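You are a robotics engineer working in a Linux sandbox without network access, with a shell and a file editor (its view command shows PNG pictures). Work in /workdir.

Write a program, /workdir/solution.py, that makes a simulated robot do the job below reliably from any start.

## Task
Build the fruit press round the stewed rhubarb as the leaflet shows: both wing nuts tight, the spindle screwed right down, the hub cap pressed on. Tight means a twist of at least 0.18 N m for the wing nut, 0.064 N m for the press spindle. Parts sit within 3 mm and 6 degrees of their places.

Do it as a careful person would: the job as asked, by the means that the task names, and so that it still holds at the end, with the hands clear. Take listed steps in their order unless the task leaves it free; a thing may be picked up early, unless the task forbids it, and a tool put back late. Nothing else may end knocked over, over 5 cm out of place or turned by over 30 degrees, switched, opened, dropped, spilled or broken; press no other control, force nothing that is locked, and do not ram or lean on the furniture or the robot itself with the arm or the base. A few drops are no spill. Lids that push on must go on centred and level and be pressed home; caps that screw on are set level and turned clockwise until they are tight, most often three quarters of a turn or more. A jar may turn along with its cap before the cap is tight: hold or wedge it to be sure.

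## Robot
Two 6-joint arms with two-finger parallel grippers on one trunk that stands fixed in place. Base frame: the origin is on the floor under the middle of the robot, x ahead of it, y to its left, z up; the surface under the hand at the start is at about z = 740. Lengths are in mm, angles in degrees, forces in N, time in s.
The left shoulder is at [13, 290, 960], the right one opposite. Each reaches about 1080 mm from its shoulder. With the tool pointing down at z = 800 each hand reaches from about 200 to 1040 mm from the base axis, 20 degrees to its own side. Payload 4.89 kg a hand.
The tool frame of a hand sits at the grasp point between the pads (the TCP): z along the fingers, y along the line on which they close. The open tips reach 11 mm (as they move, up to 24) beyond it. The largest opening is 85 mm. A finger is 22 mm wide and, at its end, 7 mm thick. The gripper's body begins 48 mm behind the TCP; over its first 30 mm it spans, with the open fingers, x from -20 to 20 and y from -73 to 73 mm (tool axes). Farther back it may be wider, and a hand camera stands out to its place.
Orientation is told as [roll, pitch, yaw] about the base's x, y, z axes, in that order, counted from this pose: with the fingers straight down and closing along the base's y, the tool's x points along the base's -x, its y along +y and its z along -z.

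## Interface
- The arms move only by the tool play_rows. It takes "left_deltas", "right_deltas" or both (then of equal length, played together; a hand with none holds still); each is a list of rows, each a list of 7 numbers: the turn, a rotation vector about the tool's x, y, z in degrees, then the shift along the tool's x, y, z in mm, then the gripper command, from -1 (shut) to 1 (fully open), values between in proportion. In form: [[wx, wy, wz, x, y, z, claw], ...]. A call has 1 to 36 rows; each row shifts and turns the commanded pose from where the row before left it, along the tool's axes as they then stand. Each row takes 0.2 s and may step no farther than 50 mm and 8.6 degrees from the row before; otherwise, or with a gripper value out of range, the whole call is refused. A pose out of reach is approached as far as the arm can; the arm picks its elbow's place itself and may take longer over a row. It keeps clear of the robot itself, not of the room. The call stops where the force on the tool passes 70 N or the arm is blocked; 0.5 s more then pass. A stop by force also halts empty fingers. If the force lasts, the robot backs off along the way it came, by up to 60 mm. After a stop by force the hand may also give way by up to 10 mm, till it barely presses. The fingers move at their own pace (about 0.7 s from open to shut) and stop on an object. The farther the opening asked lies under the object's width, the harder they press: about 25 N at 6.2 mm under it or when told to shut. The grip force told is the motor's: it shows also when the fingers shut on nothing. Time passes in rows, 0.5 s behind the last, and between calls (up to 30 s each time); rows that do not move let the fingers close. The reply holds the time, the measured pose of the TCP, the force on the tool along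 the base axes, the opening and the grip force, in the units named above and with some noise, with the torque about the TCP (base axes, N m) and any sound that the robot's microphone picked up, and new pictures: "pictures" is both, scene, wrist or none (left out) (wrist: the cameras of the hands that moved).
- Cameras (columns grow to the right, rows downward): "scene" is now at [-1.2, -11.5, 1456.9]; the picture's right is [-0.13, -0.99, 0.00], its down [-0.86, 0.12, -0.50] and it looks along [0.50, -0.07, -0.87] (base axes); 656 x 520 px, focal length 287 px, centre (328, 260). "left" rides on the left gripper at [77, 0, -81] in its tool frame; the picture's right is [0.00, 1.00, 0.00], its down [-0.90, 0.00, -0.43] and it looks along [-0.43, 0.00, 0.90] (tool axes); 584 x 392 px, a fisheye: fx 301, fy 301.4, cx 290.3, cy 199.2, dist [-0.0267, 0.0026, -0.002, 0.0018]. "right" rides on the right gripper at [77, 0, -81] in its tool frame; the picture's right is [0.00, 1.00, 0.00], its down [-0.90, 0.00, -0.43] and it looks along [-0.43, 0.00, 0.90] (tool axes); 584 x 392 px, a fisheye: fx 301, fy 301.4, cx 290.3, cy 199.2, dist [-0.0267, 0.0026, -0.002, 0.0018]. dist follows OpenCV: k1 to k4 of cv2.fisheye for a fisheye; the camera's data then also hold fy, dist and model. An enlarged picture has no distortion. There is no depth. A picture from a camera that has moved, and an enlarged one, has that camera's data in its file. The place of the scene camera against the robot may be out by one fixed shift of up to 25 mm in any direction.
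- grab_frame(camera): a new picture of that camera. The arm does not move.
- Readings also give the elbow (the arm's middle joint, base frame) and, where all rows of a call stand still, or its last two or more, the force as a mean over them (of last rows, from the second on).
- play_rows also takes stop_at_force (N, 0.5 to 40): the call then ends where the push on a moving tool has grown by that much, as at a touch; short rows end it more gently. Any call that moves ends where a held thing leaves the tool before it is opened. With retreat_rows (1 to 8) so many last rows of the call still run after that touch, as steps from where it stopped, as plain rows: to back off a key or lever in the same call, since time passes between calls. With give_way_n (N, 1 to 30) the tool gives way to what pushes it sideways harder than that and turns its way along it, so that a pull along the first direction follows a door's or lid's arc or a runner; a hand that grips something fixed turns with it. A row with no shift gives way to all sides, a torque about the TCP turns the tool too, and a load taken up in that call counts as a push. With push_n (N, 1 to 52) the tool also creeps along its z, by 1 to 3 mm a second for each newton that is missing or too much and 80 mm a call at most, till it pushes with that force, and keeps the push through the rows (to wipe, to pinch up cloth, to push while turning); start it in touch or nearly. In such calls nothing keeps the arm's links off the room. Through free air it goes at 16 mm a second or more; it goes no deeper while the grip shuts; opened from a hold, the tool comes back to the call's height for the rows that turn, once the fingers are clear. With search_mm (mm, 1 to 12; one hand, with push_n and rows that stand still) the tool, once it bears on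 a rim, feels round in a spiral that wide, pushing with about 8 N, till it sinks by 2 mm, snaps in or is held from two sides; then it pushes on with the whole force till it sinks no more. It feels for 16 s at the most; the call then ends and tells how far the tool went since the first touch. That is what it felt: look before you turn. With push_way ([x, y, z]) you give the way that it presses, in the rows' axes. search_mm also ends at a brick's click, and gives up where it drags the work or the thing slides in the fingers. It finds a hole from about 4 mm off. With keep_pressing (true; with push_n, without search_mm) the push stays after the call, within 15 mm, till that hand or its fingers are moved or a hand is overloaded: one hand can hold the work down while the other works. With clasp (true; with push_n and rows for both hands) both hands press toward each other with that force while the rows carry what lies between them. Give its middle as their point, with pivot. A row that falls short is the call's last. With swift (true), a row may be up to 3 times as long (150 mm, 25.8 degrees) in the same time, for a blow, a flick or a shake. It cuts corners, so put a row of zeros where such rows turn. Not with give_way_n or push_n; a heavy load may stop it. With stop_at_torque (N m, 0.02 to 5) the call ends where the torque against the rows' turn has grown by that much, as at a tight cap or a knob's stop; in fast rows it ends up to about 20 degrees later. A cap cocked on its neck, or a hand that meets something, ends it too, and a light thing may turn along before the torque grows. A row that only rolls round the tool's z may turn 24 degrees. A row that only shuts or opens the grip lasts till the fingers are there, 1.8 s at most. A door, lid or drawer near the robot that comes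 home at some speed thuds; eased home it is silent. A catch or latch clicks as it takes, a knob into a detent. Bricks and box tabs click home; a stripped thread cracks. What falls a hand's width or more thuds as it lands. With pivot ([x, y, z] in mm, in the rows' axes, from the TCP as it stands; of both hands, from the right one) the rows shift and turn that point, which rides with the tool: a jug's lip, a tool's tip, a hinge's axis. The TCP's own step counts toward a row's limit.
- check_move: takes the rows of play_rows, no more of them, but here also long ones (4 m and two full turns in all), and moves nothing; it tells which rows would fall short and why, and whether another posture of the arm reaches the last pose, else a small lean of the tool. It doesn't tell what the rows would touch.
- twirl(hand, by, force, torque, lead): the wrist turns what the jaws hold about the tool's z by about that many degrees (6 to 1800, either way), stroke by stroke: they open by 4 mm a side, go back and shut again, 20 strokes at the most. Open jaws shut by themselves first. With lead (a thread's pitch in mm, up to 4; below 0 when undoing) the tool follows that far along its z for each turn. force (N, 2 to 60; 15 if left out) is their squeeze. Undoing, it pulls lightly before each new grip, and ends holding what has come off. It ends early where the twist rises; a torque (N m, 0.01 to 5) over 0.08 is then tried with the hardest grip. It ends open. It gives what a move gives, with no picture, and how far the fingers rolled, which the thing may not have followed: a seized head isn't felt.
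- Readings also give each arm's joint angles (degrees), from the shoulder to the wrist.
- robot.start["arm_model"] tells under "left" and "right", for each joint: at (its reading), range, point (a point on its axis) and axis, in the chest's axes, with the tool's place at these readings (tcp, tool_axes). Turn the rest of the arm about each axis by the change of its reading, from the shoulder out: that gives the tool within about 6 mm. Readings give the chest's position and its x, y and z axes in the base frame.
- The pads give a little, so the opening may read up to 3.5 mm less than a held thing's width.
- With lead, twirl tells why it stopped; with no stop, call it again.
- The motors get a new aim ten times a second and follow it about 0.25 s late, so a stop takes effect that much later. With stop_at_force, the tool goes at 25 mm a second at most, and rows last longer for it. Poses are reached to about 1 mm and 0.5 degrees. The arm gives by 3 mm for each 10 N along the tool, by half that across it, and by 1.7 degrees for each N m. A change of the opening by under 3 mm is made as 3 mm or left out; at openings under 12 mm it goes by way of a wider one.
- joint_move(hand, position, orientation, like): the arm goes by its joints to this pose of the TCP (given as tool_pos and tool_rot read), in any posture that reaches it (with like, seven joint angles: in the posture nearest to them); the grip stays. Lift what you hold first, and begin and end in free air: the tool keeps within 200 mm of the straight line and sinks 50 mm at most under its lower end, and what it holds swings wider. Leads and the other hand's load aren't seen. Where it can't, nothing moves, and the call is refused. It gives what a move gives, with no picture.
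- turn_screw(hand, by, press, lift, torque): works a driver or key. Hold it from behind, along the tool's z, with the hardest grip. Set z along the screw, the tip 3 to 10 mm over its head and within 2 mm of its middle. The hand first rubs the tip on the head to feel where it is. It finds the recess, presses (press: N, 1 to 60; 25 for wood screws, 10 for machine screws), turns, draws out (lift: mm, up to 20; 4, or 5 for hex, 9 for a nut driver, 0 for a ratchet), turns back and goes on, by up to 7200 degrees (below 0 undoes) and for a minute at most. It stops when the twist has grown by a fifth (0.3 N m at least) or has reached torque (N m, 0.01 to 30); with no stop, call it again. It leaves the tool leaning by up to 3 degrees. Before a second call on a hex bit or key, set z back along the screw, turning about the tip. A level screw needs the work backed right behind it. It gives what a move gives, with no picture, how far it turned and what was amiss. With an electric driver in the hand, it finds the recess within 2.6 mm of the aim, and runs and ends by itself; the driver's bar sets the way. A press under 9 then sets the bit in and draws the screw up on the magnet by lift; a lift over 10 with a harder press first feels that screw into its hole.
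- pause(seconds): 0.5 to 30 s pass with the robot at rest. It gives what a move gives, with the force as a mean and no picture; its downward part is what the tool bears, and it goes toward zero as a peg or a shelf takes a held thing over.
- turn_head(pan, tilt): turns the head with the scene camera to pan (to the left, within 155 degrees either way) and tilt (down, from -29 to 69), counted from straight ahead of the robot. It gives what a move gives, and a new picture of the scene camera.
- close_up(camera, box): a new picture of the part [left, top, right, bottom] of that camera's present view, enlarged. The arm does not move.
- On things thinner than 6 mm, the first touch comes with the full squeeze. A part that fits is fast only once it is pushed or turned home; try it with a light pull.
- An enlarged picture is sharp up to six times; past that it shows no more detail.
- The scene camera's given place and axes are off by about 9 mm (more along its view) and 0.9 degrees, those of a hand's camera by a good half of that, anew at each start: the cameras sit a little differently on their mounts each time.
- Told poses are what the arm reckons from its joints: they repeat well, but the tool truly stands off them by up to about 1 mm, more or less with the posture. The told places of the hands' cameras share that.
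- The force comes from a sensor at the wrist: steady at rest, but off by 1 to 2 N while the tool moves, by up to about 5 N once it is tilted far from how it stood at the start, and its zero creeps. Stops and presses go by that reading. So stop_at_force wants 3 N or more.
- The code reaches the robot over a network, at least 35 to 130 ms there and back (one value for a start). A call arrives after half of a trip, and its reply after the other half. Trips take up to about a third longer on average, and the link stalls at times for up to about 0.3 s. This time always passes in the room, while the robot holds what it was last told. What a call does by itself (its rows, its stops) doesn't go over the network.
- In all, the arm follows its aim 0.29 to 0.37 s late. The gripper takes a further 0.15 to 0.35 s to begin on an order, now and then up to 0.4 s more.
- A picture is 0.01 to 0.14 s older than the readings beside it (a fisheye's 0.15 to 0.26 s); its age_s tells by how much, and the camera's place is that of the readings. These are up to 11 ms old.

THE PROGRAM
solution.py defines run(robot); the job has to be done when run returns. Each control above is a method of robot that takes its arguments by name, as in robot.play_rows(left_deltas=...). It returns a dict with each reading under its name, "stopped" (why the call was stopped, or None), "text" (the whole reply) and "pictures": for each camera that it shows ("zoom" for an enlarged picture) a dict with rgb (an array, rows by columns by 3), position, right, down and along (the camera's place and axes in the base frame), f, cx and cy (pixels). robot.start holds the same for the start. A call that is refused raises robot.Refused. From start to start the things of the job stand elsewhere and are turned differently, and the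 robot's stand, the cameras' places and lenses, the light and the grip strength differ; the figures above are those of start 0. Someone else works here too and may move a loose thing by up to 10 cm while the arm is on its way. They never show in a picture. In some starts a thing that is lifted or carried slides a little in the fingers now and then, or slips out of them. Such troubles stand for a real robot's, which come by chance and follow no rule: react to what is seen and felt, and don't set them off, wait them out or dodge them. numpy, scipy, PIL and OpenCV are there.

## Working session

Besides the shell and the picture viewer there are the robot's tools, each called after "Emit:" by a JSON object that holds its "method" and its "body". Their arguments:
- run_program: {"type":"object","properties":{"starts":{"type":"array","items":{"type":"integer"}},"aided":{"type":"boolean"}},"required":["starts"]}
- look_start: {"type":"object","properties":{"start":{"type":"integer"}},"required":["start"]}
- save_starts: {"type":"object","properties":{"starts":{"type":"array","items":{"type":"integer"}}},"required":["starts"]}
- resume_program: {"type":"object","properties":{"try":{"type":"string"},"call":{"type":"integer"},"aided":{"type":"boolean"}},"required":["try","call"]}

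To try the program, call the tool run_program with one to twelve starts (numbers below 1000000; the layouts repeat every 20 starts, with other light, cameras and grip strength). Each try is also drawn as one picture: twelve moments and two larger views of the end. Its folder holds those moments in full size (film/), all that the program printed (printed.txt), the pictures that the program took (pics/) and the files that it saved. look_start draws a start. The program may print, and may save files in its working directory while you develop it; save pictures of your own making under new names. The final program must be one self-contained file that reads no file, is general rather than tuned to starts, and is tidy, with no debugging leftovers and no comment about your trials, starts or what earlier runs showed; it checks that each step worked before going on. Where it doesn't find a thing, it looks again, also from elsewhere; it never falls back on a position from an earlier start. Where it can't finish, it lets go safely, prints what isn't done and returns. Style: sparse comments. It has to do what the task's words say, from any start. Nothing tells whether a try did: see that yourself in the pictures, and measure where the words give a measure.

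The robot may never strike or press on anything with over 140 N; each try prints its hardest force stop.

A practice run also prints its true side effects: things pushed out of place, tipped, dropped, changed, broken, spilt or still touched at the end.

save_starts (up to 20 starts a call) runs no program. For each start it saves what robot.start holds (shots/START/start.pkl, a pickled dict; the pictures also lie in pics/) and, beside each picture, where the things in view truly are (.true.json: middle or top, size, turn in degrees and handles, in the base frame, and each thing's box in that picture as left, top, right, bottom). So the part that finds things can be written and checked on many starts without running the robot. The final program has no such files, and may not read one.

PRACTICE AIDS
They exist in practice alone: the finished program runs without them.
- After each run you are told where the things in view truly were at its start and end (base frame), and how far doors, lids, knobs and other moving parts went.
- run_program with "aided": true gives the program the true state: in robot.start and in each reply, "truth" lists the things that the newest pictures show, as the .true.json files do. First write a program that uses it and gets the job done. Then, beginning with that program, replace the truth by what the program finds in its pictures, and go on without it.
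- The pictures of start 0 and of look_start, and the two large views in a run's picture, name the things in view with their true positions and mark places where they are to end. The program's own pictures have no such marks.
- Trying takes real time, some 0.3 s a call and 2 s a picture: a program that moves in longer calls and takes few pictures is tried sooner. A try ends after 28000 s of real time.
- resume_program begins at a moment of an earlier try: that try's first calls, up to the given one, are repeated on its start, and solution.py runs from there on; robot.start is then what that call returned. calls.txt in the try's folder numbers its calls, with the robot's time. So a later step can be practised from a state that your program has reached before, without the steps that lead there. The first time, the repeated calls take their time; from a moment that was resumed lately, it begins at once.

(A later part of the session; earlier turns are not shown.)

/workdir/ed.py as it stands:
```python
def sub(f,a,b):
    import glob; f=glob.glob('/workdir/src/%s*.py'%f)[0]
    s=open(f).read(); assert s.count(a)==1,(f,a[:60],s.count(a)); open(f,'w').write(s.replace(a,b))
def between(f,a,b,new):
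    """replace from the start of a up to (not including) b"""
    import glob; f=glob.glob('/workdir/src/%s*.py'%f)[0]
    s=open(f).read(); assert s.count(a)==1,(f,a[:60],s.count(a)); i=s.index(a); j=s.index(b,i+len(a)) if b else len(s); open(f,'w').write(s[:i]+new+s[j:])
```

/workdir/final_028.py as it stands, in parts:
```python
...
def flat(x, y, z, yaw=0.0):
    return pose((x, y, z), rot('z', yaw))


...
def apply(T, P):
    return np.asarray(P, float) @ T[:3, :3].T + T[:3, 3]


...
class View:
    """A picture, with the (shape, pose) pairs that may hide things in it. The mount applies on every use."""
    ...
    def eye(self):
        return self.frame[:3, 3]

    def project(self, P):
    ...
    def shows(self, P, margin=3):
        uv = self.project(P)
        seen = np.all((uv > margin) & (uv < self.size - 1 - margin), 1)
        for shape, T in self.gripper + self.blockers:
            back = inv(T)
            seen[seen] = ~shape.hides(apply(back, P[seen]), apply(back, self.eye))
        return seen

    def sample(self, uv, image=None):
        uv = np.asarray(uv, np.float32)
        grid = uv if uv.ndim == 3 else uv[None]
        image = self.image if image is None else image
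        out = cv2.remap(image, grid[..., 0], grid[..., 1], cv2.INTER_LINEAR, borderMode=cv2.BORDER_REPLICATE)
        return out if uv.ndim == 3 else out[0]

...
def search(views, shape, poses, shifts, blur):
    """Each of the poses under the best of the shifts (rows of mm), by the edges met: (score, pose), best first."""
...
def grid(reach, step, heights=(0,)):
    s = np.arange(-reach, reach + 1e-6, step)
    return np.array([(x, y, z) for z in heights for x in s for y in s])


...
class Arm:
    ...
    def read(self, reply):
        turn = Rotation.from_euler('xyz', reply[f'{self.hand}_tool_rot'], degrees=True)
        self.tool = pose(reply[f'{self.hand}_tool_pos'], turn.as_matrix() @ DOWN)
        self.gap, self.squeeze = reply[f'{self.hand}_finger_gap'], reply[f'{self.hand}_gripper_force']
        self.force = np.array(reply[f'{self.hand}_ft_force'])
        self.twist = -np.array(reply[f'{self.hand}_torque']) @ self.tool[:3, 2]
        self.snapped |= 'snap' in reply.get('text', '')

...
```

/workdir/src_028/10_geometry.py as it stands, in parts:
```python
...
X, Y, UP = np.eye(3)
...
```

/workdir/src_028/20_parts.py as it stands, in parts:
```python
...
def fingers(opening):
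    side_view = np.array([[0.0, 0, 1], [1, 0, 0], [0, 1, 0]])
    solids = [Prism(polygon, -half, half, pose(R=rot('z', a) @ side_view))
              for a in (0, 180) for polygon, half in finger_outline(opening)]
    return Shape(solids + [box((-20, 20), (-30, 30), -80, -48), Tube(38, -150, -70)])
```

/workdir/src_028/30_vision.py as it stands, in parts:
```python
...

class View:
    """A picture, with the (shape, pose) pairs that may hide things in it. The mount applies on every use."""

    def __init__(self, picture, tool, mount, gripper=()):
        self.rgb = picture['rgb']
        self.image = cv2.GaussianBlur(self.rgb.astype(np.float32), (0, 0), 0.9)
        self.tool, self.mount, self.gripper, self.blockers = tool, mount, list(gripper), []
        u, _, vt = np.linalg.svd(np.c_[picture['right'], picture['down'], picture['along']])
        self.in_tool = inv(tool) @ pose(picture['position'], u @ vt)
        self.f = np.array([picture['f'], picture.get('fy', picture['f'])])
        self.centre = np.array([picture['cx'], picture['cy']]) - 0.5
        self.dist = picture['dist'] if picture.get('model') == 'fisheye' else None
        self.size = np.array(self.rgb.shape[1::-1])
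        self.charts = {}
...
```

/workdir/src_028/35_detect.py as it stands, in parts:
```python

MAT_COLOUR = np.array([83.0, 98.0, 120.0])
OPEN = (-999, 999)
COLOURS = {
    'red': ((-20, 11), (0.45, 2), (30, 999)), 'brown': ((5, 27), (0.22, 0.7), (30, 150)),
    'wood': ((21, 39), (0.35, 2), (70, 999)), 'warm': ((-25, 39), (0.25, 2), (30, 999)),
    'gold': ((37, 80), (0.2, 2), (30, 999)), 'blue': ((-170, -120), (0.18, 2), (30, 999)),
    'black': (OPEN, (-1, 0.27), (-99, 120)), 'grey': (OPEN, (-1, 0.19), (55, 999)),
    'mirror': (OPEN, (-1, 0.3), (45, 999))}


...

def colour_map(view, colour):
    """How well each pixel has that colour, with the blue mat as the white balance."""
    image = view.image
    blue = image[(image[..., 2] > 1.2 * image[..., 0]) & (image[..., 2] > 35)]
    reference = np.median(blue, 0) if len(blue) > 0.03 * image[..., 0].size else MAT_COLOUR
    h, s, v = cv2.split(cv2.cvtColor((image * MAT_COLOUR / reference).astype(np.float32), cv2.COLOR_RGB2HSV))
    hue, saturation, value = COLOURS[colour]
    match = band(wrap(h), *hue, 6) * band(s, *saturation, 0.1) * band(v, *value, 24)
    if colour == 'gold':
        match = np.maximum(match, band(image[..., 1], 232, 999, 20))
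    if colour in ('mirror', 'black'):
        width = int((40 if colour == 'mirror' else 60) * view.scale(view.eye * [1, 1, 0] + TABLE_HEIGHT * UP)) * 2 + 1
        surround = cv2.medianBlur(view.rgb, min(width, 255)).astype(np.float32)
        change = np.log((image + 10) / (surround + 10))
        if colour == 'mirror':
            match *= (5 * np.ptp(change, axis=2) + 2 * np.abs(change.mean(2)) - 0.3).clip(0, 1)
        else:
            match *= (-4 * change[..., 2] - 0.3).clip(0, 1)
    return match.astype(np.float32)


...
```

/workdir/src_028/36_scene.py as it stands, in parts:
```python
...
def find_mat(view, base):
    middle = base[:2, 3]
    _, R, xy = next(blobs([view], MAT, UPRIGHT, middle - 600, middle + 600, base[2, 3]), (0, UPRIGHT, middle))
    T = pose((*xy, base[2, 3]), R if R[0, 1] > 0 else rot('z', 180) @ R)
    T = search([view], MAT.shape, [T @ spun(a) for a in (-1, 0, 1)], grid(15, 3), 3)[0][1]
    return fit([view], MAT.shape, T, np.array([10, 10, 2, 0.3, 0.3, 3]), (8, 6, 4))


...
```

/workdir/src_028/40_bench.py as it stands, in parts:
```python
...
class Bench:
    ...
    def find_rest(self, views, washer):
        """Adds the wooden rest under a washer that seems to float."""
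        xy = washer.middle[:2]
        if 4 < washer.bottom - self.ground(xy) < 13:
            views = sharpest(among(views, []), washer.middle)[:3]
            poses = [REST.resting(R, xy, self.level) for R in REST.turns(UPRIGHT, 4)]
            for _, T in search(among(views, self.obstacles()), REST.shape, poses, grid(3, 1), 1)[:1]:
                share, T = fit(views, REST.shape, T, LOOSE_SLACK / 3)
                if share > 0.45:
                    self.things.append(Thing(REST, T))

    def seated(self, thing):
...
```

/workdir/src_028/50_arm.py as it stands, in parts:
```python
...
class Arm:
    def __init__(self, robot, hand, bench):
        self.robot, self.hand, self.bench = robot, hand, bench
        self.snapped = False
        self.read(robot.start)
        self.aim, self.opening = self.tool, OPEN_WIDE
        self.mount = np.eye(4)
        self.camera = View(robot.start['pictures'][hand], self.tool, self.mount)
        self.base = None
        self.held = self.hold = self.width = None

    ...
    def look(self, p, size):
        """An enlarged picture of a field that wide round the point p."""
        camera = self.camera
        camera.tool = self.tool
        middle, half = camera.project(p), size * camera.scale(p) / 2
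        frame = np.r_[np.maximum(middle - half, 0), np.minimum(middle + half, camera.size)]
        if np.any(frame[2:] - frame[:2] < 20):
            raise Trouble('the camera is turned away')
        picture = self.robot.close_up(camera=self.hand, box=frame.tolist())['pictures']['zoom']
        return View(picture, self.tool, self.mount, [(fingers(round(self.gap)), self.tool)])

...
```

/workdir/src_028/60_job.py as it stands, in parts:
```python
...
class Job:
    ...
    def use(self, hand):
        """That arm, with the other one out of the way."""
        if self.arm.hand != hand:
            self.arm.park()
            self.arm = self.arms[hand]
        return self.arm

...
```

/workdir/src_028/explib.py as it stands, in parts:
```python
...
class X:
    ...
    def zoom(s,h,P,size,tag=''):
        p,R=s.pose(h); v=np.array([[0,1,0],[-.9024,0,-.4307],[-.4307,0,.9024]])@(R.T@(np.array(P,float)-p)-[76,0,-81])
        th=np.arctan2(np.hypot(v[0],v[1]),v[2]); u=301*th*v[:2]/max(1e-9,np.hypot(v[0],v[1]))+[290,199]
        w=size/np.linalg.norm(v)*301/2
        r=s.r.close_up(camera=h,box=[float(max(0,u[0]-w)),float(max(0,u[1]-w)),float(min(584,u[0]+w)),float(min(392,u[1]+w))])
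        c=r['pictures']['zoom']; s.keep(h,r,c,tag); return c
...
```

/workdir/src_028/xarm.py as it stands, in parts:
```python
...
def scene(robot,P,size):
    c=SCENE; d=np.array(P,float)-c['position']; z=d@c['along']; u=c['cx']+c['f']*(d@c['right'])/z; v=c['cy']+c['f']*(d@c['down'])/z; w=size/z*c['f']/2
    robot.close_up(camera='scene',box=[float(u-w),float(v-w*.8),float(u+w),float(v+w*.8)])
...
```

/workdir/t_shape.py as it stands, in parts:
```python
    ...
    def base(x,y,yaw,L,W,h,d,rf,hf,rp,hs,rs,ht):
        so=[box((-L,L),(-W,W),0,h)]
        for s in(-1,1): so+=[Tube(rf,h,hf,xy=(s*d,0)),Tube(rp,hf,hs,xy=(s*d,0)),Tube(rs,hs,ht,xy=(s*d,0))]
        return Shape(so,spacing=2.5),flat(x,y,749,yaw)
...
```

View /workdir/pics/m.png

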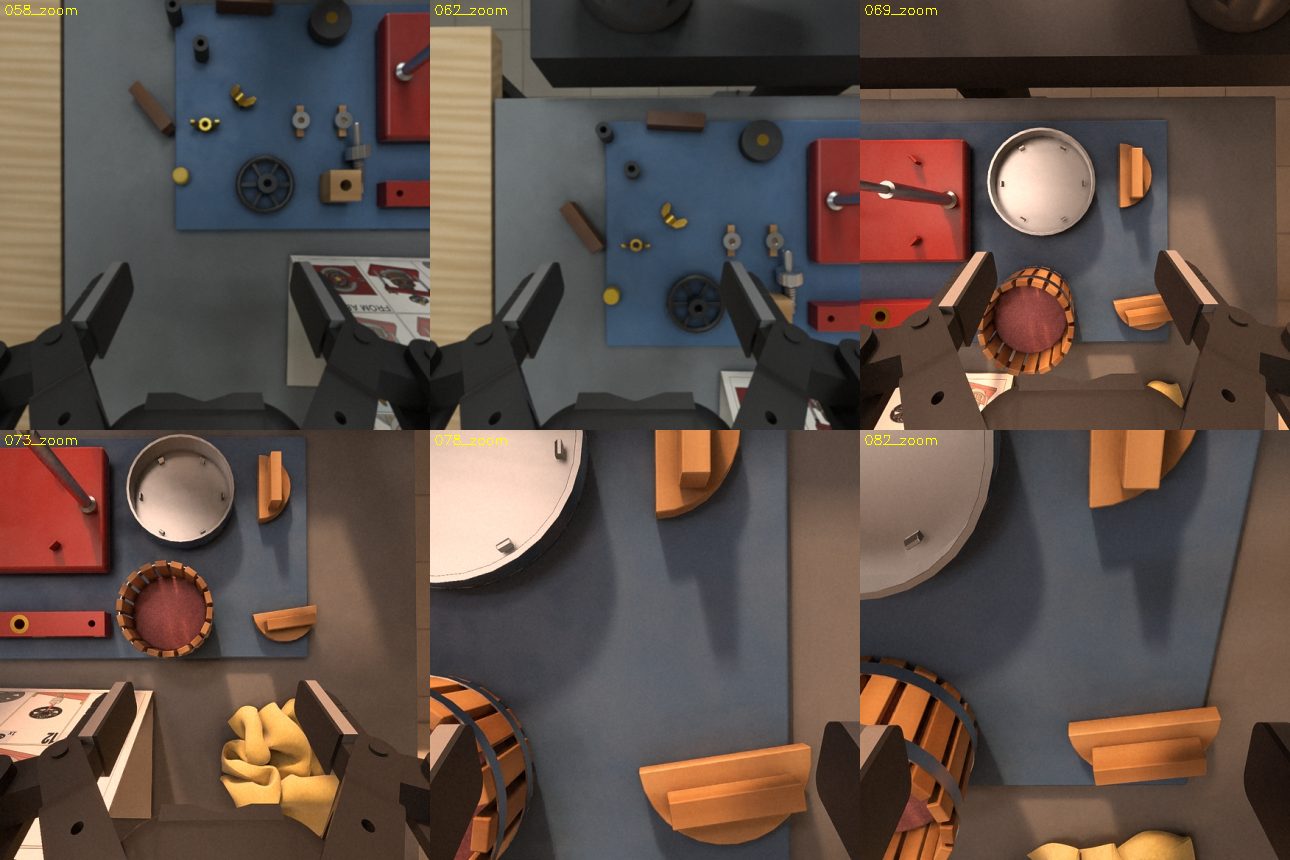

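```bash
cd /workdir && cat t_survey.py; cat t_insp.py; cat > t_white.py <<'E'
import glob, json, numpy as np, cv2, re, sys
from PIL import Image
import importlib.util
exec(open('final_028.py').read())
def load(f):
    d=json.load(open(f[:-4]+'.json')); d['rgb']=np.array(Image.open(f).convert('RGB')); return View(d,np.eye(4),np.eye(4))
import pickle
BASES={}
for d in sorted(glob.glob('runs/02[0167]_start*')+glob.glob('runs/019_start*')):
    m=re.search(r'calibrated left \[\s*(\S+)\s+(\S+)\s',open(d+'/log.txt').read())
    if m: BASES[int(d.split('start')[1])%20]=np.round([float(m[1])/10,float(m[2])/10])*10
pickle.dump(BASES,open('bases.pkl','wb')); print(len(BASES))
rows=[]
for d in sorted(glob.glob('runs/0*_start*')):
    if int(d[5:8])<16 or int(d[5:8]) in (22,23,24,25): continue
    s=int(d.split('start')[1]); B=flat(*BASES[s%20],749,-90)
    z=sorted(glob.glob(d+'/pics/*zoom.png'),key=lambda f:int(f.split('/')[-1].split('_')[0]))
    if len(z)<16: continue
    out=[]
    for f in [d+'/pics/000_scene.png',z[0],z[5],z[12],z[14]]:
        v=load(f); g=grid(160,8); g=g[(np.abs(g[:,0])>130)&(np.abs(g[:,1])<90)]; P=apply(B,g); P=P[v.shows(P)]
        if len(P)<5: out.append([np.nan]*3); continue
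        out.append(np.median(v.sample(v.project(P)),0))
    rows.append((d,np.array(out)))
A=np.array([r[1] for r in rows]); br=A[...,2]/A[...,0]; gr=A[...,1]/A[...,0]
np.set_printoptions(precision=2,suppress=True,linewidth=200)
print(len(rows))
for n,x in (('B/R',br),('G/R',gr),('B',A[...,2])): print(n); print(np.nanpercentile(x,[0,2,10,50,90,100],axis=0))
for r,b in zip(rows,br):
    if np.nanmin(b)<1.25: print(r[0],b)
E
OMP_NUM_THREADS=1 python3 t_white.py
```

```text
"""python3 t_survey.py runglob [verbose kinds]: redo the survey offline and compare with truth"""
from mock import *
KINDS={k.name:k for k in [*KIT,BASE,REST]}
def load_view(f,mount=None):
    d=pickle.load(open(f,'rb')); F=d['tool']@d['in_tool']
    v=View(dict(rgb=d['rgb'],right=F[:3,0],down=F[:3,1],along=F[:3,2],position=F[:3,3],f=d['f'][0],cx=d['centre'][0]+.5,cy=d['centre'][1]+.5),d['tool'],d['mount'],[(fingers(round(d['gap'])),d['tool'])]); v.d=d; v.call=int(f[-8:-4]); return v
def bench_of(S):
    j=Job.__new__(Job); j.bench=Bench(); j.furnish(S['things'][0][1],S['mat'],S['room'][1]); return j.bench
def judge(s,things):
    tr=truth(s); bad=[]
    for k,n in KIT.items():
        got=[t for t in things if t.kind is k]
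        if len(got)<n: bad.append('%s missing'%k.name)
        for t in got:
            c=[np.linalg.norm(t.middle-x['centre']) for x in tr if NAME[x['name']] is k]
            if c and min(c)>8: bad.append('%s off %.0f at %s'%(k.name,min(c),t.middle.round()))
    return bad
if __name__=='__main__':
  for d in sorted(glob.glob('runs/%s'%sys.argv[1])):
    s=int(d.split('start')[1]); S=pickle.load(open(d+'/state00.pkl','rb')); b=bench_of(S); t0=time.time()
    views=[load_view(f.replace('/o0','/v0').replace('_survey.jpg','.pkl')) for f in sorted(glob.glob(d+'/o*_survey.jpg'))[:6]]
    ad=b.detect; tr=truth(s); marg=[]
    def adopt(views,kind,*a):
        found=ad(views,kind,*a); C=[x['centre'] for x in tr if NAME[x['name']] is kind] or ([np.add(x['centre'],(0,0,-5)) for x in tr if 'washer' in x['name']] if kind is REST else [apply(found[0][1],kind.shape.middle)])
        dist=[min(np.linalg.norm(apply(T,kind.shape.middle)-c) for c in C) for _,T in found]
        good=[max([sc for sc,T in found if np.linalg.norm(apply(T,kind.shape.middle)-c)<9],default=0) for c in C]; false=max([sc for (sc,_),e in zip(found,dist) if e>25],default=0)
        if min(good)<1.6*false or min(good)<0.3: marg.append('%s %.2f/%.2f'%(kind.name.split()[-1],min(good),false))
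        if kind.name.split()[-1] in sys.argv[2:]: print('   ',kind.name,[('%.2f'%sc,apply(T,kind.shape.middle).round().tolist(),round(tilt_of(T)),round(e)) for (sc,T),e in list(zip(found,dist))[:7]])
        return found
    b.detect=adopt; b.take_stock(views)
    print(s,judge(s,b.things),marg,['%.0f/%.0f/%.2f'%(min(np.linalg.norm((t.middle-w.middle)[:2]) for w in b.all_of(WASHER)),wrap(yaw_of(t.T),180),support(sharpest(among(views,b.others(t)),t.middle+20*UP)[:3],t.shape,t.T)) for t in b.all_of(REST)],'%.0fs'%(time.time()-t0),flush=True)
    S['things']=[(t.kind.name,t.T,t.fitted) for t in b.things]; S['mat']=b.mat.T; os.makedirs('states',exist_ok=True); 'save' in sys.argv and pickle.dump(S,open('states/%d.pkl'%(s%20),'wb'))
    if 'draw' in sys.argv: sheet([overlay(v,[(t.shape,t.T) for t in b.things]) for v in among(views,[])],'pics/s%d.png'%s,3,584)
"""t_insp.py RUNGLOB kindword... : replay the inspections with the present code"""
from t_survey import *
import re
for d in sorted(glob.glob('runs/%s'%sys.argv[1])):
    S=pickle.load(open(d+'/state00.pkl','rb')); files=sorted(glob.glob(d+'/v*.pkl'))
    for line in open(d+'/log.txt'):
        m=re.match(r'\s*[\d.]+\s+(\d+) inspect (.*?) (-?\d\.\d\d) \[(.*?)\] tilt ([\d.]+) yaw (-?[\d.]+) moved ([\d.]+) ([\d.]+)',line)
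        if not m or m[2].split()[-1] not in sys.argv[2:]: continue
        c=int(m[1]); kind=KINDS[m[2]]; i=files.index(d+'/v%04d.pkl'%c)
        only=[int(a) for a in sys.argv[2:] if a.isdigit()]
        if only and c not in only: continue
        if 'bad' in sys.argv and float(m[3])>0.8: continue
        views=[load_view(f) for f in files[i-1:i+1]]; v=views[0]; b=bench_of(S); b.unseen=[]; b.mat.T=v.d['mat']; b.things=[]
        for n,T,fitted in v.d['things']: b.things.append(Thing(KINDS[n],T)); b.things[-1].fitted=fitted
        b.base=b.things[0]
        thing=min(b.all_of(kind),key=lambda t:np.linalg.norm(v.project(t.middle)-v.size/2))
        t0=time.time(); share,T=b.identify(among(views,b.others(thing)),thing)
        old=np.array(m[4].split(),float); dp=np.linalg.norm(T[:3,3]-old)
        diff=dp>1.5 or abs(share-float(m[3]))>0.05
        if diff or share<0.8 or 'all' in sys.argv:
            print(d[-2:],c,kind.name,'old',m[3],old,'t',m[5],'y',m[6],'| new %.2f'%share,T[:3,3].round(1),'t %.0f y %.0f r %.0f'%(tilt_of(T),yaw_of(T),np.degrees(np.arcsin(T[2,0]))),'DIFF' if diff else '','%.1fs'%(time.time()-t0),flush=True)
            if 'draw' in sys.argv: sheet([overlay(x,[(kind.shape,T)]) for x in views],'pics/i%s_%d.png'%(d[-2:],c),2,300)
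20
48
B/R
[[1.02 0.89 1.18 1.24 1.05]
 [1.07 1.02 1.19 1.26 1.21]
 [1.16 1.09 1.23 1.31 1.27]
 [1.35 1.29 1.37 1.42 1.35]
 [1.52 1.4  1.51 1.52 1.48]
 [1.78 1.52 1.67 1.73 1.63]]
G/R
[[0.91 0.8  1.02 1.08 0.99]
 [0.97 0.87 1.05 1.11 1.07]
 [1.03 0.91 1.07 1.12 1.1 ]
 [1.14 1.05 1.15 1.19 1.16]
 [1.23 1.15 1.22 1.24 1.22]
 [1.33 1.2  1.26 1.31 1.3 ]]
B
[[ 59.62  62.65  74.67  89.37  76.72]
 [ 68.9   81.86  75.12  90.01  95.66]
 [ 84.21  92.41  82.15  93.72  99.88]
 [ 96.44 110.28  99.2  120.72 116.59]
 [115.24 125.92 122.23 144.64 138.38]
 [133.75 138.18 160.76 176.91 148.84]]
runs/021_start143 [1.38 1.23 1.34 1.4  1.25]
runs/021_start146 [1.25 1.17 1.37 1.35 1.36]
runs/021_start147 [1.09 1.37 1.51 1.63 1.46]
runs/021_start150 [1.57 1.07 1.32 1.51 1.32]
runs/021_start155 [1.55 1.24 1.41 1.49 1.45]
runs/021_start157 [1.22 1.35 1.36 1.43 1.38]
runs/021_start158 [1.34 1.24 1.22 1.33 1.31]
runs/026_start162 [1.42 1.12 1.29 1.44 1.44]
runs/026_start168 [1.4  1.22 1.44 1.48 1.35]
runs/026_start169 [1.02 1.03 1.33 1.33 1.22]
runs/026_start171 [1.37 1.11 1.23 1.33 1.32]
runs/026_start172 [1.51 1.14 1.18 1.24 1.3 ]
runs/026_start173 [1.16 1.09 1.23 1.4  1.34]
runs/026_start176 [1.34 1.14 1.4  1.45 1.29]
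runs/027_start190 [1.07 1.28 1.33 1.39 1.48]
runs/027_start192 [1.21 1.26 1.28 1.31 1.43]
runs/027_start219 [1.48 1.18 1.24 1.27 1.32]
runs/028_start200 [1.42 0.89 1.56 1.64 1.05]
runs/028_start202 [1.47 1.36 1.2  1.33 1.32]
runs/028_start204 [1.15 1.32 1.42 1.42 1.26]
runs/028_start208 [1.21 1.2  1.29 1.3  1.31]
runs/028_start209 [1.18 1.16 1.35 1.41 1.36]
runs/028_start211 [1.38 1.08 1.21 1.4  1.27]
runs/028_start213 [1.16 1.42 1.31 1.36 1.41]
runs/028_start215 [1.35 1.18 1.35 1.4  1.34]
runs/028_start216 [1.29 1.17 1.4  1.51 1.35]
runs/028_start227 [1.28 1.11 1.36 1.48 1.27]
runs/028_start230 [1.47 1.06 1.48 1.5  1.25]
```

```bash
cd /workdir && python3 - <<'E'
from ed import *
sub('35','''MAT_COLOUR = np.array([83.0, 98.0, 120.0])
''','')
sub('30','''class View:
    """A picture, with the (shape, pose) pairs that may hide things in it. The mount applies on every use."""

    def __init__(self, picture, tool, mount, gripper=()):
        self.rgb = picture['rgb']
''','''MAT_COLOUR = np.array([83.0, 98.0, 120.0])


class View:
    """A picture, with the (shape, pose) pairs that may hide things in it. The mount applies on every use."""

    def __init__(self, picture, tool, mount, gripper=(), mat_colour=MAT_COLOUR):
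        self.rgb, self.mat_colour = picture['rgb'], mat_colour
''')
sub('35','''def colour_map(view, colour):
    """How well each pixel has that colour, with the blue mat as the white balance."""
    image = view.image
    blue = image[(image[..., 2] > 1.2 * image[..., 0]) & (image[..., 2] > 35)]
    reference = np.median(blue, 0) if len(blue) > 0.03 * image[..., 0].size else MAT_COLOUR
''','''def blueness(rgb):
    return rgb[..., 2] / (rgb[..., 0] + 5)


def colour_round(view, base):
    """The mat's colour as this camera renders it, from the bluest of the pixels round the base."""
    P = apply(base, grid(160, 8))
    colours = view.sample(view.project(P[view.shows(P)]))
    return np.median(colours[blueness(colours) >= np.percentile(blueness(colours), 70)], 0)


def colour_map(view, colour):
    """How well each pixel has that colour, with the blue mat as the white balance."""
    image = view.image
    blue = image[(blueness(image) > 0.85 * blueness(view.mat_colour)) & (image[..., 2] > 35)]
    reference = np.median(blue, 0) if len(blue) > 0.03 * image[..., 0].size else view.mat_colour
''')
sub('50','''        self.mount = np.eye(4)
''','''        self.mount, self.mat_colour = np.eye(4), MAT_COLOUR
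''')
sub('50','''[(fingers(round(self.gap)), self.tool)])''','''[(fingers(round(self.gap)), self.tool)], self.mat_colour)''')
sub('60','''            if share > 0.45:
                share, mat = find_mat(view, base)''','''            if share > 0.45:
                view.mat_colour = colour_round(view, base)
                share, mat = find_mat(view, base)''')
E
cat > t_white2.py <<'E'
import glob, json, numpy as np, pickle
from PIL import Image
exec(''.join(open(f).read() for f in sorted(glob.glob('src/[1-6]*.py'))))
def load(f):
    d=json.load(open(f[:-4]+'.json')); d['rgb']=np.array(Image.open(f).convert('RGB')); return View(d,np.eye(4),np.eye(4))
BASES=pickle.load(open('bases.pkl','rb'))
np.set_printoptions(precision=2,suppress=True,linewidth=200)
if __name__=='__main__':
  for d in sorted(glob.glob('runs/02[678]_start*')):
    s=int(d.split('start')[1]); B=flat(*BASES[s%20],749,-90)
    z=sorted(glob.glob(d+'/pics/*zoom.png'),key=lambda f:int(f.split('/')[-1].split('_')[0]))
    sc=sorted(glob.glob(d+'/pics/*scene.png'))[1]
    def wide(f):
        v=load(f); g=grid(400,8); P=apply(B,g[(g[:,1]>-110)&(g[:,1]<200)]); c=v.sample(v.project(P[v.shows(P)])); b=blueness(c)
        m=np.median(c[b>np.median(b)],0); 
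        g=grid(600,8); P=apply(B,g[(np.abs(g[:,0])>470)&(np.abs(g[:,0])<530)&(g[:,1]>-110)&(g[:,1]<200)])-9*UP; P=P[v.shows(P)]
        return blueness(m), blueness(np.median(v.sample(v.project(P)),0))/blueness(m) if len(P)>5 else np.nan
    S,L,R=[colour_round(load(f),B) for f in (sc,z[0],z[5])]
    l=np.array([wide(f) for f in z[14:16]]); r=np.array([wide(f) for f in z[10:14]])
    print(s,'S',S.round(),'L',L.round(),'R',R.round(),'l/L',l[:,0]/blueness(L),'r/R',r[:,0]/blueness(R),'table',l[0,1].round(2),r[3,1].round(2))
E
OMP_NUM_THREADS=1 python3 t_white2.py
```

```text
160 S [ 74.  88. 106.] L [ 87. 102. 125.] R [ 97. 116. 137.] l/L [0.99 0.98] r/R [1.01 1.01 1.03 1.05] table 0.64 0.64
161 S [63. 72. 85.] L [ 69.  88. 103.] R [66. 76. 92.] l/L [1.04 1.  ] r/R [1.   0.99 1.01 1.03] table 0.63 0.62
162 S [60. 72. 90.] L [ 71.  83. 104.] R [ 78.  87. 107.] l/L [1.04 1.01] r/R [1.05 1.04 1.07 1.09] table 0.64 0.62
164 S [ 67.  82. 100.] L [ 75.  89. 105.] R [73. 83. 96.] l/L [1.01 0.98] r/R [1.   0.97 1.02 1.03] table 0.64 0.62
168 S [70. 82. 99.] L [ 82.  99. 119.] R [ 76.  92. 113.] l/L [1.02 1.  ] r/R [1.01 0.99 1.01 1.03] table 0.64 0.62
169 S [68. 78. 96.] L [72. 82. 98.] R [65. 75. 89.] l/L [0.95 0.94] r/R [1.03 1.01 1.07 1.06] table 0.64 0.64
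171 S [61. 72. 85.] L [69. 80. 95.] R [55. 62. 73.] l/L [1. 1.] r/R [1.05 1.03 1.05 1.07] table 0.63 0.62
172 S [ 81. 101. 125.] L [ 94. 107. 127.] R [ 98. 104. 117.] l/L [1.   0.99] r/R [1.04 1.05 1.07 1.07] table 0.64 0.64
173 S [63. 73. 88.] L [ 78.  91. 107.] R [66. 78. 92.] l/L [0.97 0.96] r/R [1.01 0.99 1.02 1.04] table 0.65 0.61
175 S [71. 79. 96.] L [ 74.  87. 106.] R [63. 75. 93.] l/L [1.03 1.01] r/R [1.04 1.05 1.05 1.08] table 0.62 0.62
176 S [ 67.  81. 101.] L [ 78.  91. 108.] R [64. 77. 94.] l/L [1.02 1.  ] r/R [0.99 0.98 1.01 1.02] table 0.63 0.63
179 S [ 65.  79. 100.] L [ 74.  89. 113.] R [52. 63. 80.] l/L [1.01 1.01] r/R [0.99 0.99 1.02 1.03] table 0.63 0.62
183 S [ 81.  97. 124.] L [ 95. 112. 137.] R [ 80.  95. 119.] l/L [0.98 0.99] r/R [1.02 1.02 1.02 1.03] table 0.65 0.63
185 S [ 74.  88. 107.] L [ 87. 104. 126.] R [ 77.  90. 110.] l/L [1.   0.99] r/R [1.   0.98 1.01 1.02] table 0.64 0.63
186 S [59. 70. 85.] L [ 76.  94. 113.] R [60. 73. 88.] l/L [0.99 0.95] r/R [1.03 1.   1.01 1.04] table 0.62 0.62
187 S [55. 73. 97.] L [ 64.  83. 108.] R [55. 72. 94.] l/L [0.99 0.96] r/R [1.   0.99 0.99 1.  ] table 0.62 0.62
190 S [ 88. 103. 124.] L [ 76.  95. 119.] R [ 85. 100. 117.] l/L [1.01 0.99] r/R [1.01 0.99 1.02 1.03] table 0.63 0.63
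192 S [71. 82. 94.] L [ 83. 103. 120.] R [71. 83. 94.] l/L [1.02 1.01] r/R [1.02 1.02 1.05 1.05] table 0.64 0.63
194 S [ 71.  85. 103.] L [ 79.  89. 108.] R [54. 63. 77.] l/L [1.02 1.  ] r/R [1.03 1.01 1.04 1.04] table 0.65 0.63
197 S [67. 77. 91.] L [ 73.  85. 103.] R [65. 80. 99.] l/L [1.01 0.99] r/R [1.01 1.   1.03 1.04] table 0.64 0.62
198 S [ 68.  83. 104.] L [60. 72. 91.] R [ 76.  92. 111.] l/L [1.03 0.99] r/R [1.01 1.   1.02 1.04] table 0.62 0.63
199 S [ 78. 104. 141.] L [ 82. 100. 131.] R [ 77.  93. 119.] l/L [1.01 1.  ] r/R [0.99 0.98 1.01 1.01] table 0.64 0.63
212 S [ 69.  82. 104.] L [ 86. 104. 129.] R [ 71.  87. 112.] l/L [1.   0.98] r/R [0.99 1.01 1.04 1.04] table 0.64 0.63
219 S [ 78.  96. 117.] L [ 95. 115. 137.] R [102. 110. 127.] l/L [1.01 1.  ] r/R [1.   1.01 1.04 1.04] table 0.64 0.63
200 S [52. 63. 80.] L [60. 61. 69.] R [52. 66. 84.] l/L [0.98 0.95] r/R [1.02 1.   1.06 1.06] table 0.64 0.63
201 S [56. 69. 87.] L [ 85. 103. 126.] R [64. 77. 95.] l/L [1.02 0.98] r/R [1.01 0.98 1.02 1.04] table 0.63 0.63
202 S [ 73.  83. 103.] L [ 83.  98. 119.] R [75. 89. 96.] l/L [0.97 0.94] r/R [1.02 1.02 1.05 1.06] table 0.65 0.63
204 S [ 73.  91. 114.] L [ 85.  95. 115.] R [ 81.  96. 116.] l/L [1.01 1.  ] r/R [1.02 1.   1.03 1.04] table 0.64 0.64
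208 S [65. 78. 96.] L [ 77.  91. 108.] R [65. 73. 85.] l/L [1.02 1.  ] r/R [1.   0.98 1.02 1.03] table 0.63 0.63
209 S [ 75.  86. 102.] L [ 80.  95. 112.] R [ 74.  86. 103.] l/L [1.01 1.  ] r/R [1.04 1.03 1.06 1.08] table 0.64 0.63
211 S [ 76.  96. 120.] L [ 77.  89. 107.] R [ 81.  94. 111.] l/L [1.01 0.99] r/R [1.04 1.02 1.04 1.05] table 0.62 0.62
213 S [47. 55. 64.] L [ 81.  96. 118.] R [72. 81. 96.] l/L [0.98 0.96] r/R [1.04 1.03 1.03 1.08] table 0.65 0.6
215 S [68. 78. 90.] L [ 88. 103. 115.] R [63. 74. 86.] l/L [1.1  1.07] r/R [1.03 1.04 1.04 1.04] table 0.63 0.63
216 S [ 65.  84. 105.] L [62. 78. 96.] R [ 67.  83. 102.] l/L [0.98 0.97] r/R [1.   1.   1.03 1.02] table 0.64 0.63
227 S [ 74.  92. 116.] L [68. 78. 93.] R [ 77.  91. 114.] l/L [1.   0.98] r/R [1.02 1.   1.01 1.03] table 0.61 0.62
230 S [61. 75. 91.] L [ 81.  92. 110.] R [ 68.  81. 101.] l/L [1.02 0.98] r/R [1.01 0.99 1.   1.04] table 0.63 0.61
```

Emit:
{"method": "save_starts", "body": {"starts": [1000,1001,1002,1003,1004,1005,1006,1007,1008,1009,1010,1011,1012,1013,1014,1015,1016,1017,1018,1019]}}

```text
shots/1000: start.pkl, pics/000_scene.true.json, pics/000_right.true.json, pics/000_left.true.json
shots/1001: start.pkl, pics/000_scene.true.json, pics/000_right.true.json, pics/000_left.true.json
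shots/1002: start.pkl, pics/000_scene.true.json, pics/000_right.true.json, pics/000_left.true.json
shots/1003: start.pkl, pics/000_scene.true.json, pics/000_right.true.json, pics/000_left.true.json
shots/1004: start.pkl, pics/000_scene.true.json, pics/000_right.true.json, pics/000_left.true.json
shots/1005: start.pkl, pics/000_scene.true.json, pics/000_right.true.json, pics/000_left.true.json
shots/1006: start.pkl, pics/000_scene.true.json, pics/000_right.true.json, pics/000_left.true.json
shots/1007: start.pkl, pics/000_scene.true.json, pics/000_right.true.json, pics/000_left.true.json
shots/1008: start.pkl, pics/000_scene.true.json, pics/000_right.true.json, pics/000_left.true.json
shots/1009: start.pkl, pics/000_scene.true.json, pics/000_right.true.json, pics/000_left.true.json
shots/1010: start.pkl, pics/000_scene.true.json, pics/000_right.true.json, pics/000_left.true.json
shots/1011: start.pkl, pics/000_scene.true.json, pics/000_right.true.json, pics/000_left.true.json
shots/1012: start.pkl, pics/000_scene.true.json, pics/000_right.true.json, pics/000_left.true.json
shots/1013: start.pkl, pics/000_scene.true.json, pics/000_right.true.json, pics/000_left.true.json
shots/1014: start.pkl, pics/000_scene.true.json, pics/000_right.true.json, pics/000_left.true.json
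shots/1015: start.pkl, pics/000_scene.true.json, pics/000_right.true.json, pics/000_left.true.json
shots/1016: start.pkl, pics/000_scene.true.json, pics/000_right.true.json, pics/000_left.true.json
shots/1017: start.pkl, pics/000_scene.true.json, pics/000_right.true.json, pics/000_left.true.json
shots/1018: start.pkl, pics/000_scene.true.json, pics/000_right.true.json, pics/000_left.true.json
shots/1019: start.pkl, pics/000_scene.true.json, pics/000_right.true.json, pics/000_left.true.json
```

Emit:
{"method": "save_starts", "body": {"starts": [1020,1021,1022,1023,1024,1025,1026,1027,1028,1029,1030,1031,1032,1033,1034,1035,1036,1037,1038,1039]}}

```text
shots/1020: start.pkl, pics/000_scene.true.json, pics/000_right.true.json, pics/000_left.true.json
shots/1021: start.pkl, pics/000_scene.true.json, pics/000_right.true.json, pics/000_left.true.json
shots/1022: start.pkl, pics/000_scene.true.json, pics/000_right.true.json, pics/000_left.true.json
shots/1023: start.pkl, pics/000_scene.true.json, pics/000_right.true.json, pics/000_left.true.json
shots/1024: start.pkl, pics/000_scene.true.json, pics/000_right.true.json, pics/000_left.true.json
shots/1025: start.pkl, pics/000_scene.true.json, pics/000_right.true.json, pics/000_left.true.json
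shots/1026: start.pkl, pics/000_scene.true.json, pics/000_right.true.json, pics/000_left.true.json
shots/1027: start.pkl, pics/000_scene.true.json, pics/000_right.true.json, pics/000_left.true.json
shots/1028: start.pkl, pics/000_scene.true.json, pics/000_right.true.json, pics/000_left.true.json
shots/1029: start.pkl, pics/000_scene.true.json, pics/000_right.true.json, pics/000_left.true.json
shots/1030: start.pkl, pics/000_scene.true.json, pics/000_right.true.json, pics/000_left.true.json
shots/1031: start.pkl, pics/000_scene.true.json, pics/000_right.true.json, pics/000_left.true.json
shots/1032: start.pkl, pics/000_scene.true.json, pics/000_right.true.json, pics/000_left.true.json
shots/1033: start.pkl, pics/000_scene.true.json, pics/000_right.true.json, pics/000_left.true.json
shots/1034: start.pkl, pics/000_scene.true.json, pics/000_right.true.json, pics/000_left.true.json
shots/1035: start.pkl, pics/000_scene.true.json, pics/000_right.true.json, pics/000_left.true.json
shots/1036: start.pkl, pics/000_scene.true.json, pics/000_right.true.json, pics/000_left.true.json
shots/1037: start.pkl, pics/000_scene.true.json, pics/000_right.true.json, pics/000_left.true.json
shots/1038: start.pkl, pics/000_scene.true.json, pics/000_right.true.json, pics/000_left.true.json
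shots/1039: start.pkl, pics/000_scene.true.json, pics/000_right.true.json, pics/000_left.true.json
```

Emit:
{"method": "save_starts", "body": {"starts": [1040,1041,1042,1043,1044,1045,1046,1047,1048,1049,1050,1051,1052,1053,1054,1055,1056,1057,1058,1059]}}

```text
shots/1040: start.pkl, pics/000_scene.true.json, pics/000_right.true.json, pics/000_left.true.json
shots/1041: start.pkl, pics/000_scene.true.json, pics/000_right.true.json, pics/000_left.true.json
shots/1042: start.pkl, pics/000_scene.true.json, pics/000_right.true.json, pics/000_left.true.json
shots/1043: start.pkl, pics/000_scene.true.json, pics/000_right.true.json, pics/000_left.true.json
shots/1044: start.pkl, pics/000_scene.true.json, pics/000_right.true.json, pics/000_left.true.json
shots/1045: start.pkl, pics/000_scene.true.json, pics/000_right.true.json, pics/000_left.true.json
shots/1046: start.pkl, pics/000_scene.true.json, pics/000_right.true.json, pics/000_left.true.json
shots/1047: start.pkl, pics/000_scene.true.json, pics/000_right.true.json, pics/000_left.true.json
shots/1048: start.pkl, pics/000_scene.true.json, pics/000_right.true.json, pics/000_left.true.json
shots/1049: start.pkl, pics/000_scene.true.json, pics/000_right.true.json, pics/000_left.true.json
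shots/1050: start.pkl, pics/000_scene.true.json, pics/000_right.true.json, pics/000_left.true.json
shots/1051: start.pkl, pics/000_scene.true.json, pics/000_right.true.json, pics/000_left.true.json
shots/1052: start.pkl, pics/000_scene.true.json, pics/000_right.true.json, pics/000_left.true.json
shots/1053: start.pkl, pics/000_scene.true.json, pics/000_right.true.json, pics/000_left.true.json
shots/1054: start.pkl, pics/000_scene.true.json, pics/000_right.true.json, pics/000_left.true.json
shots/1055: start.pkl, pics/000_scene.true.json, pics/000_right.true.json, pics/000_left.true.json
shots/1056: start.pkl, pics/000_scene.true.json, pics/000_right.true.json, pics/000_left.true.json
shots/1057: start.pkl, pics/000_scene.true.json, pics/000_right.true.json, pics/000_left.true.json
shots/1058: start.pkl, pics/000_scene.true.json, pics/000_right.true.json, pics/000_left.true.json
shots/1059: start.pkl, pics/000_scene.true.json, pics/000_right.true.json, pics/000_left.true.json
```

Emit:
{"method": "save_starts", "body": {"starts": [1060,1061,1062,1063,1064,1065,1066,1067,1068,1069,1070,1071,1072,1073,1074,1075,1076,1077,1078,1079]}}

```text
shots/1060: start.pkl, pics/000_scene.true.json, pics/000_right.true.json, pics/000_left.true.json
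shots/1061: start.pkl, pics/000_scene.true.json, pics/000_right.true.json, pics/000_left.true.json
shots/1062: start.pkl, pics/000_scene.true.json, pics/000_right.true.json, pics/000_left.true.json
shots/1063: start.pkl, pics/000_scene.true.json, pics/000_right.true.json, pics/000_left.true.json
shots/1064: start.pkl, pics/000_scene.true.json, pics/000_right.true.json, pics/000_left.true.json
shots/1065: start.pkl, pics/000_scene.true.json, pics/000_right.true.json, pics/000_left.true.json
shots/1066: start.pkl, pics/000_scene.true.json, pics/000_right.true.json, pics/000_left.true.json
shots/1067: start.pkl, pics/000_scene.true.json, pics/000_right.true.json, pics/000_left.true.json
shots/1068: start.pkl, pics/000_scene.true.json, pics/000_right.true.json, pics/000_left.true.json
shots/1069: start.pkl, pics/000_scene.true.json, pics/000_right.true.json, pics/000_left.true.json
shots/1070: start.pkl, pics/000_scene.true.json, pics/000_right.true.json, pics/000_left.true.json
shots/1071: start.pkl, pics/000_scene.true.json, pics/000_right.true.json, pics/000_left.true.json
shots/1072: start.pkl, pics/000_scene.true.json, pics/000_right.true.json, pics/000_left.true.json
shots/1073: start.pkl, pics/000_scene.true.json, pics/000_right.true.json, pics/000_left.true.json
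shots/1074: start.pkl, pics/000_scene.true.json, pics/000_right.true.json, pics/000_left.true.json
shots/1075: start.pkl, pics/000_scene.true.json, pics/000_right.true.json, pics/000_left.true.json
shots/1076: start.pkl, pics/000_scene.true.json, pics/000_right.true.json, pics/000_left.true.json
shots/1077: start.pkl, pics/000_scene.true.json, pics/000_right.true.json, pics/000_left.true.json
shots/1078: start.pkl, pics/000_scene.true.json, pics/000_right.true.json, pics/000_left.true.json
shots/1079: start.pkl, pics/000_scene.true.json, pics/000_right.true.json, pics/000_left.true.json
```

Emit:
{"method": "save_starts", "body": {"starts": [1080,1081,1082,1083,1084,1085,1086,1087,1088,1089,1090,1091,1092,1093,1094,1095,1096,1097,1098,1099]}}

```text
shots/1080: start.pkl, pics/000_scene.true.json, pics/000_right.true.json, pics/000_left.true.json
shots/1081: start.pkl, pics/000_scene.true.json, pics/000_right.true.json, pics/000_left.true.json
shots/1082: start.pkl, pics/000_scene.true.json, pics/000_right.true.json, pics/000_left.true.json
shots/1083: start.pkl, pics/000_scene.true.json, pics/000_right.true.json, pics/000_left.true.json
shots/1084: start.pkl, pics/000_scene.true.json, pics/000_right.true.json, pics/000_left.true.json
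shots/1085: start.pkl, pics/000_scene.true.json, pics/000_right.true.json, pics/000_left.true.json
shots/1086: start.pkl, pics/000_scene.true.json, pics/000_right.true.json, pics/000_left.true.json
shots/1087: start.pkl, pics/000_scene.true.json, pics/000_right.true.json, pics/000_left.true.json
shots/1088: start.pkl, pics/000_scene.true.json, pics/000_right.true.json, pics/000_left.true.json
shots/1089: start.pkl, pics/000_scene.true.json, pics/000_right.true.json, pics/000_left.true.json
shots/1090: start.pkl, pics/000_scene.true.json, pics/000_right.true.json, pics/000_left.true.json
shots/1091: start.pkl, pics/000_scene.true.json, pics/000_right.true.json, pics/000_left.true.json
shots/1092: start.pkl, pics/000_scene.true.json, pics/000_right.true.json, pics/000_left.true.json
shots/1093: start.pkl, pics/000_scene.true.json, pics/000_right.true.json, pics/000_left.true.json
shots/1094: start.pkl, pics/000_scene.true.json, pics/000_right.true.json, pics/000_left.true.json
shots/1095: start.pkl, pics/000_scene.true.json, pics/000_right.true.json, pics/000_left.true.json
shots/1096: start.pkl, pics/000_scene.true.json, pics/000_right.true.json, pics/000_left.true.json
shots/1097: start.pkl, pics/000_scene.true.json, pics/000_right.true.json, pics/000_left.true.json
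shots/1098: start.pkl, pics/000_scene.true.json, pics/000_right.true.json, pics/000_left.true.json
shots/1099: start.pkl, pics/000_scene.true.json, pics/000_right.true.json, pics/000_left.true.json
```

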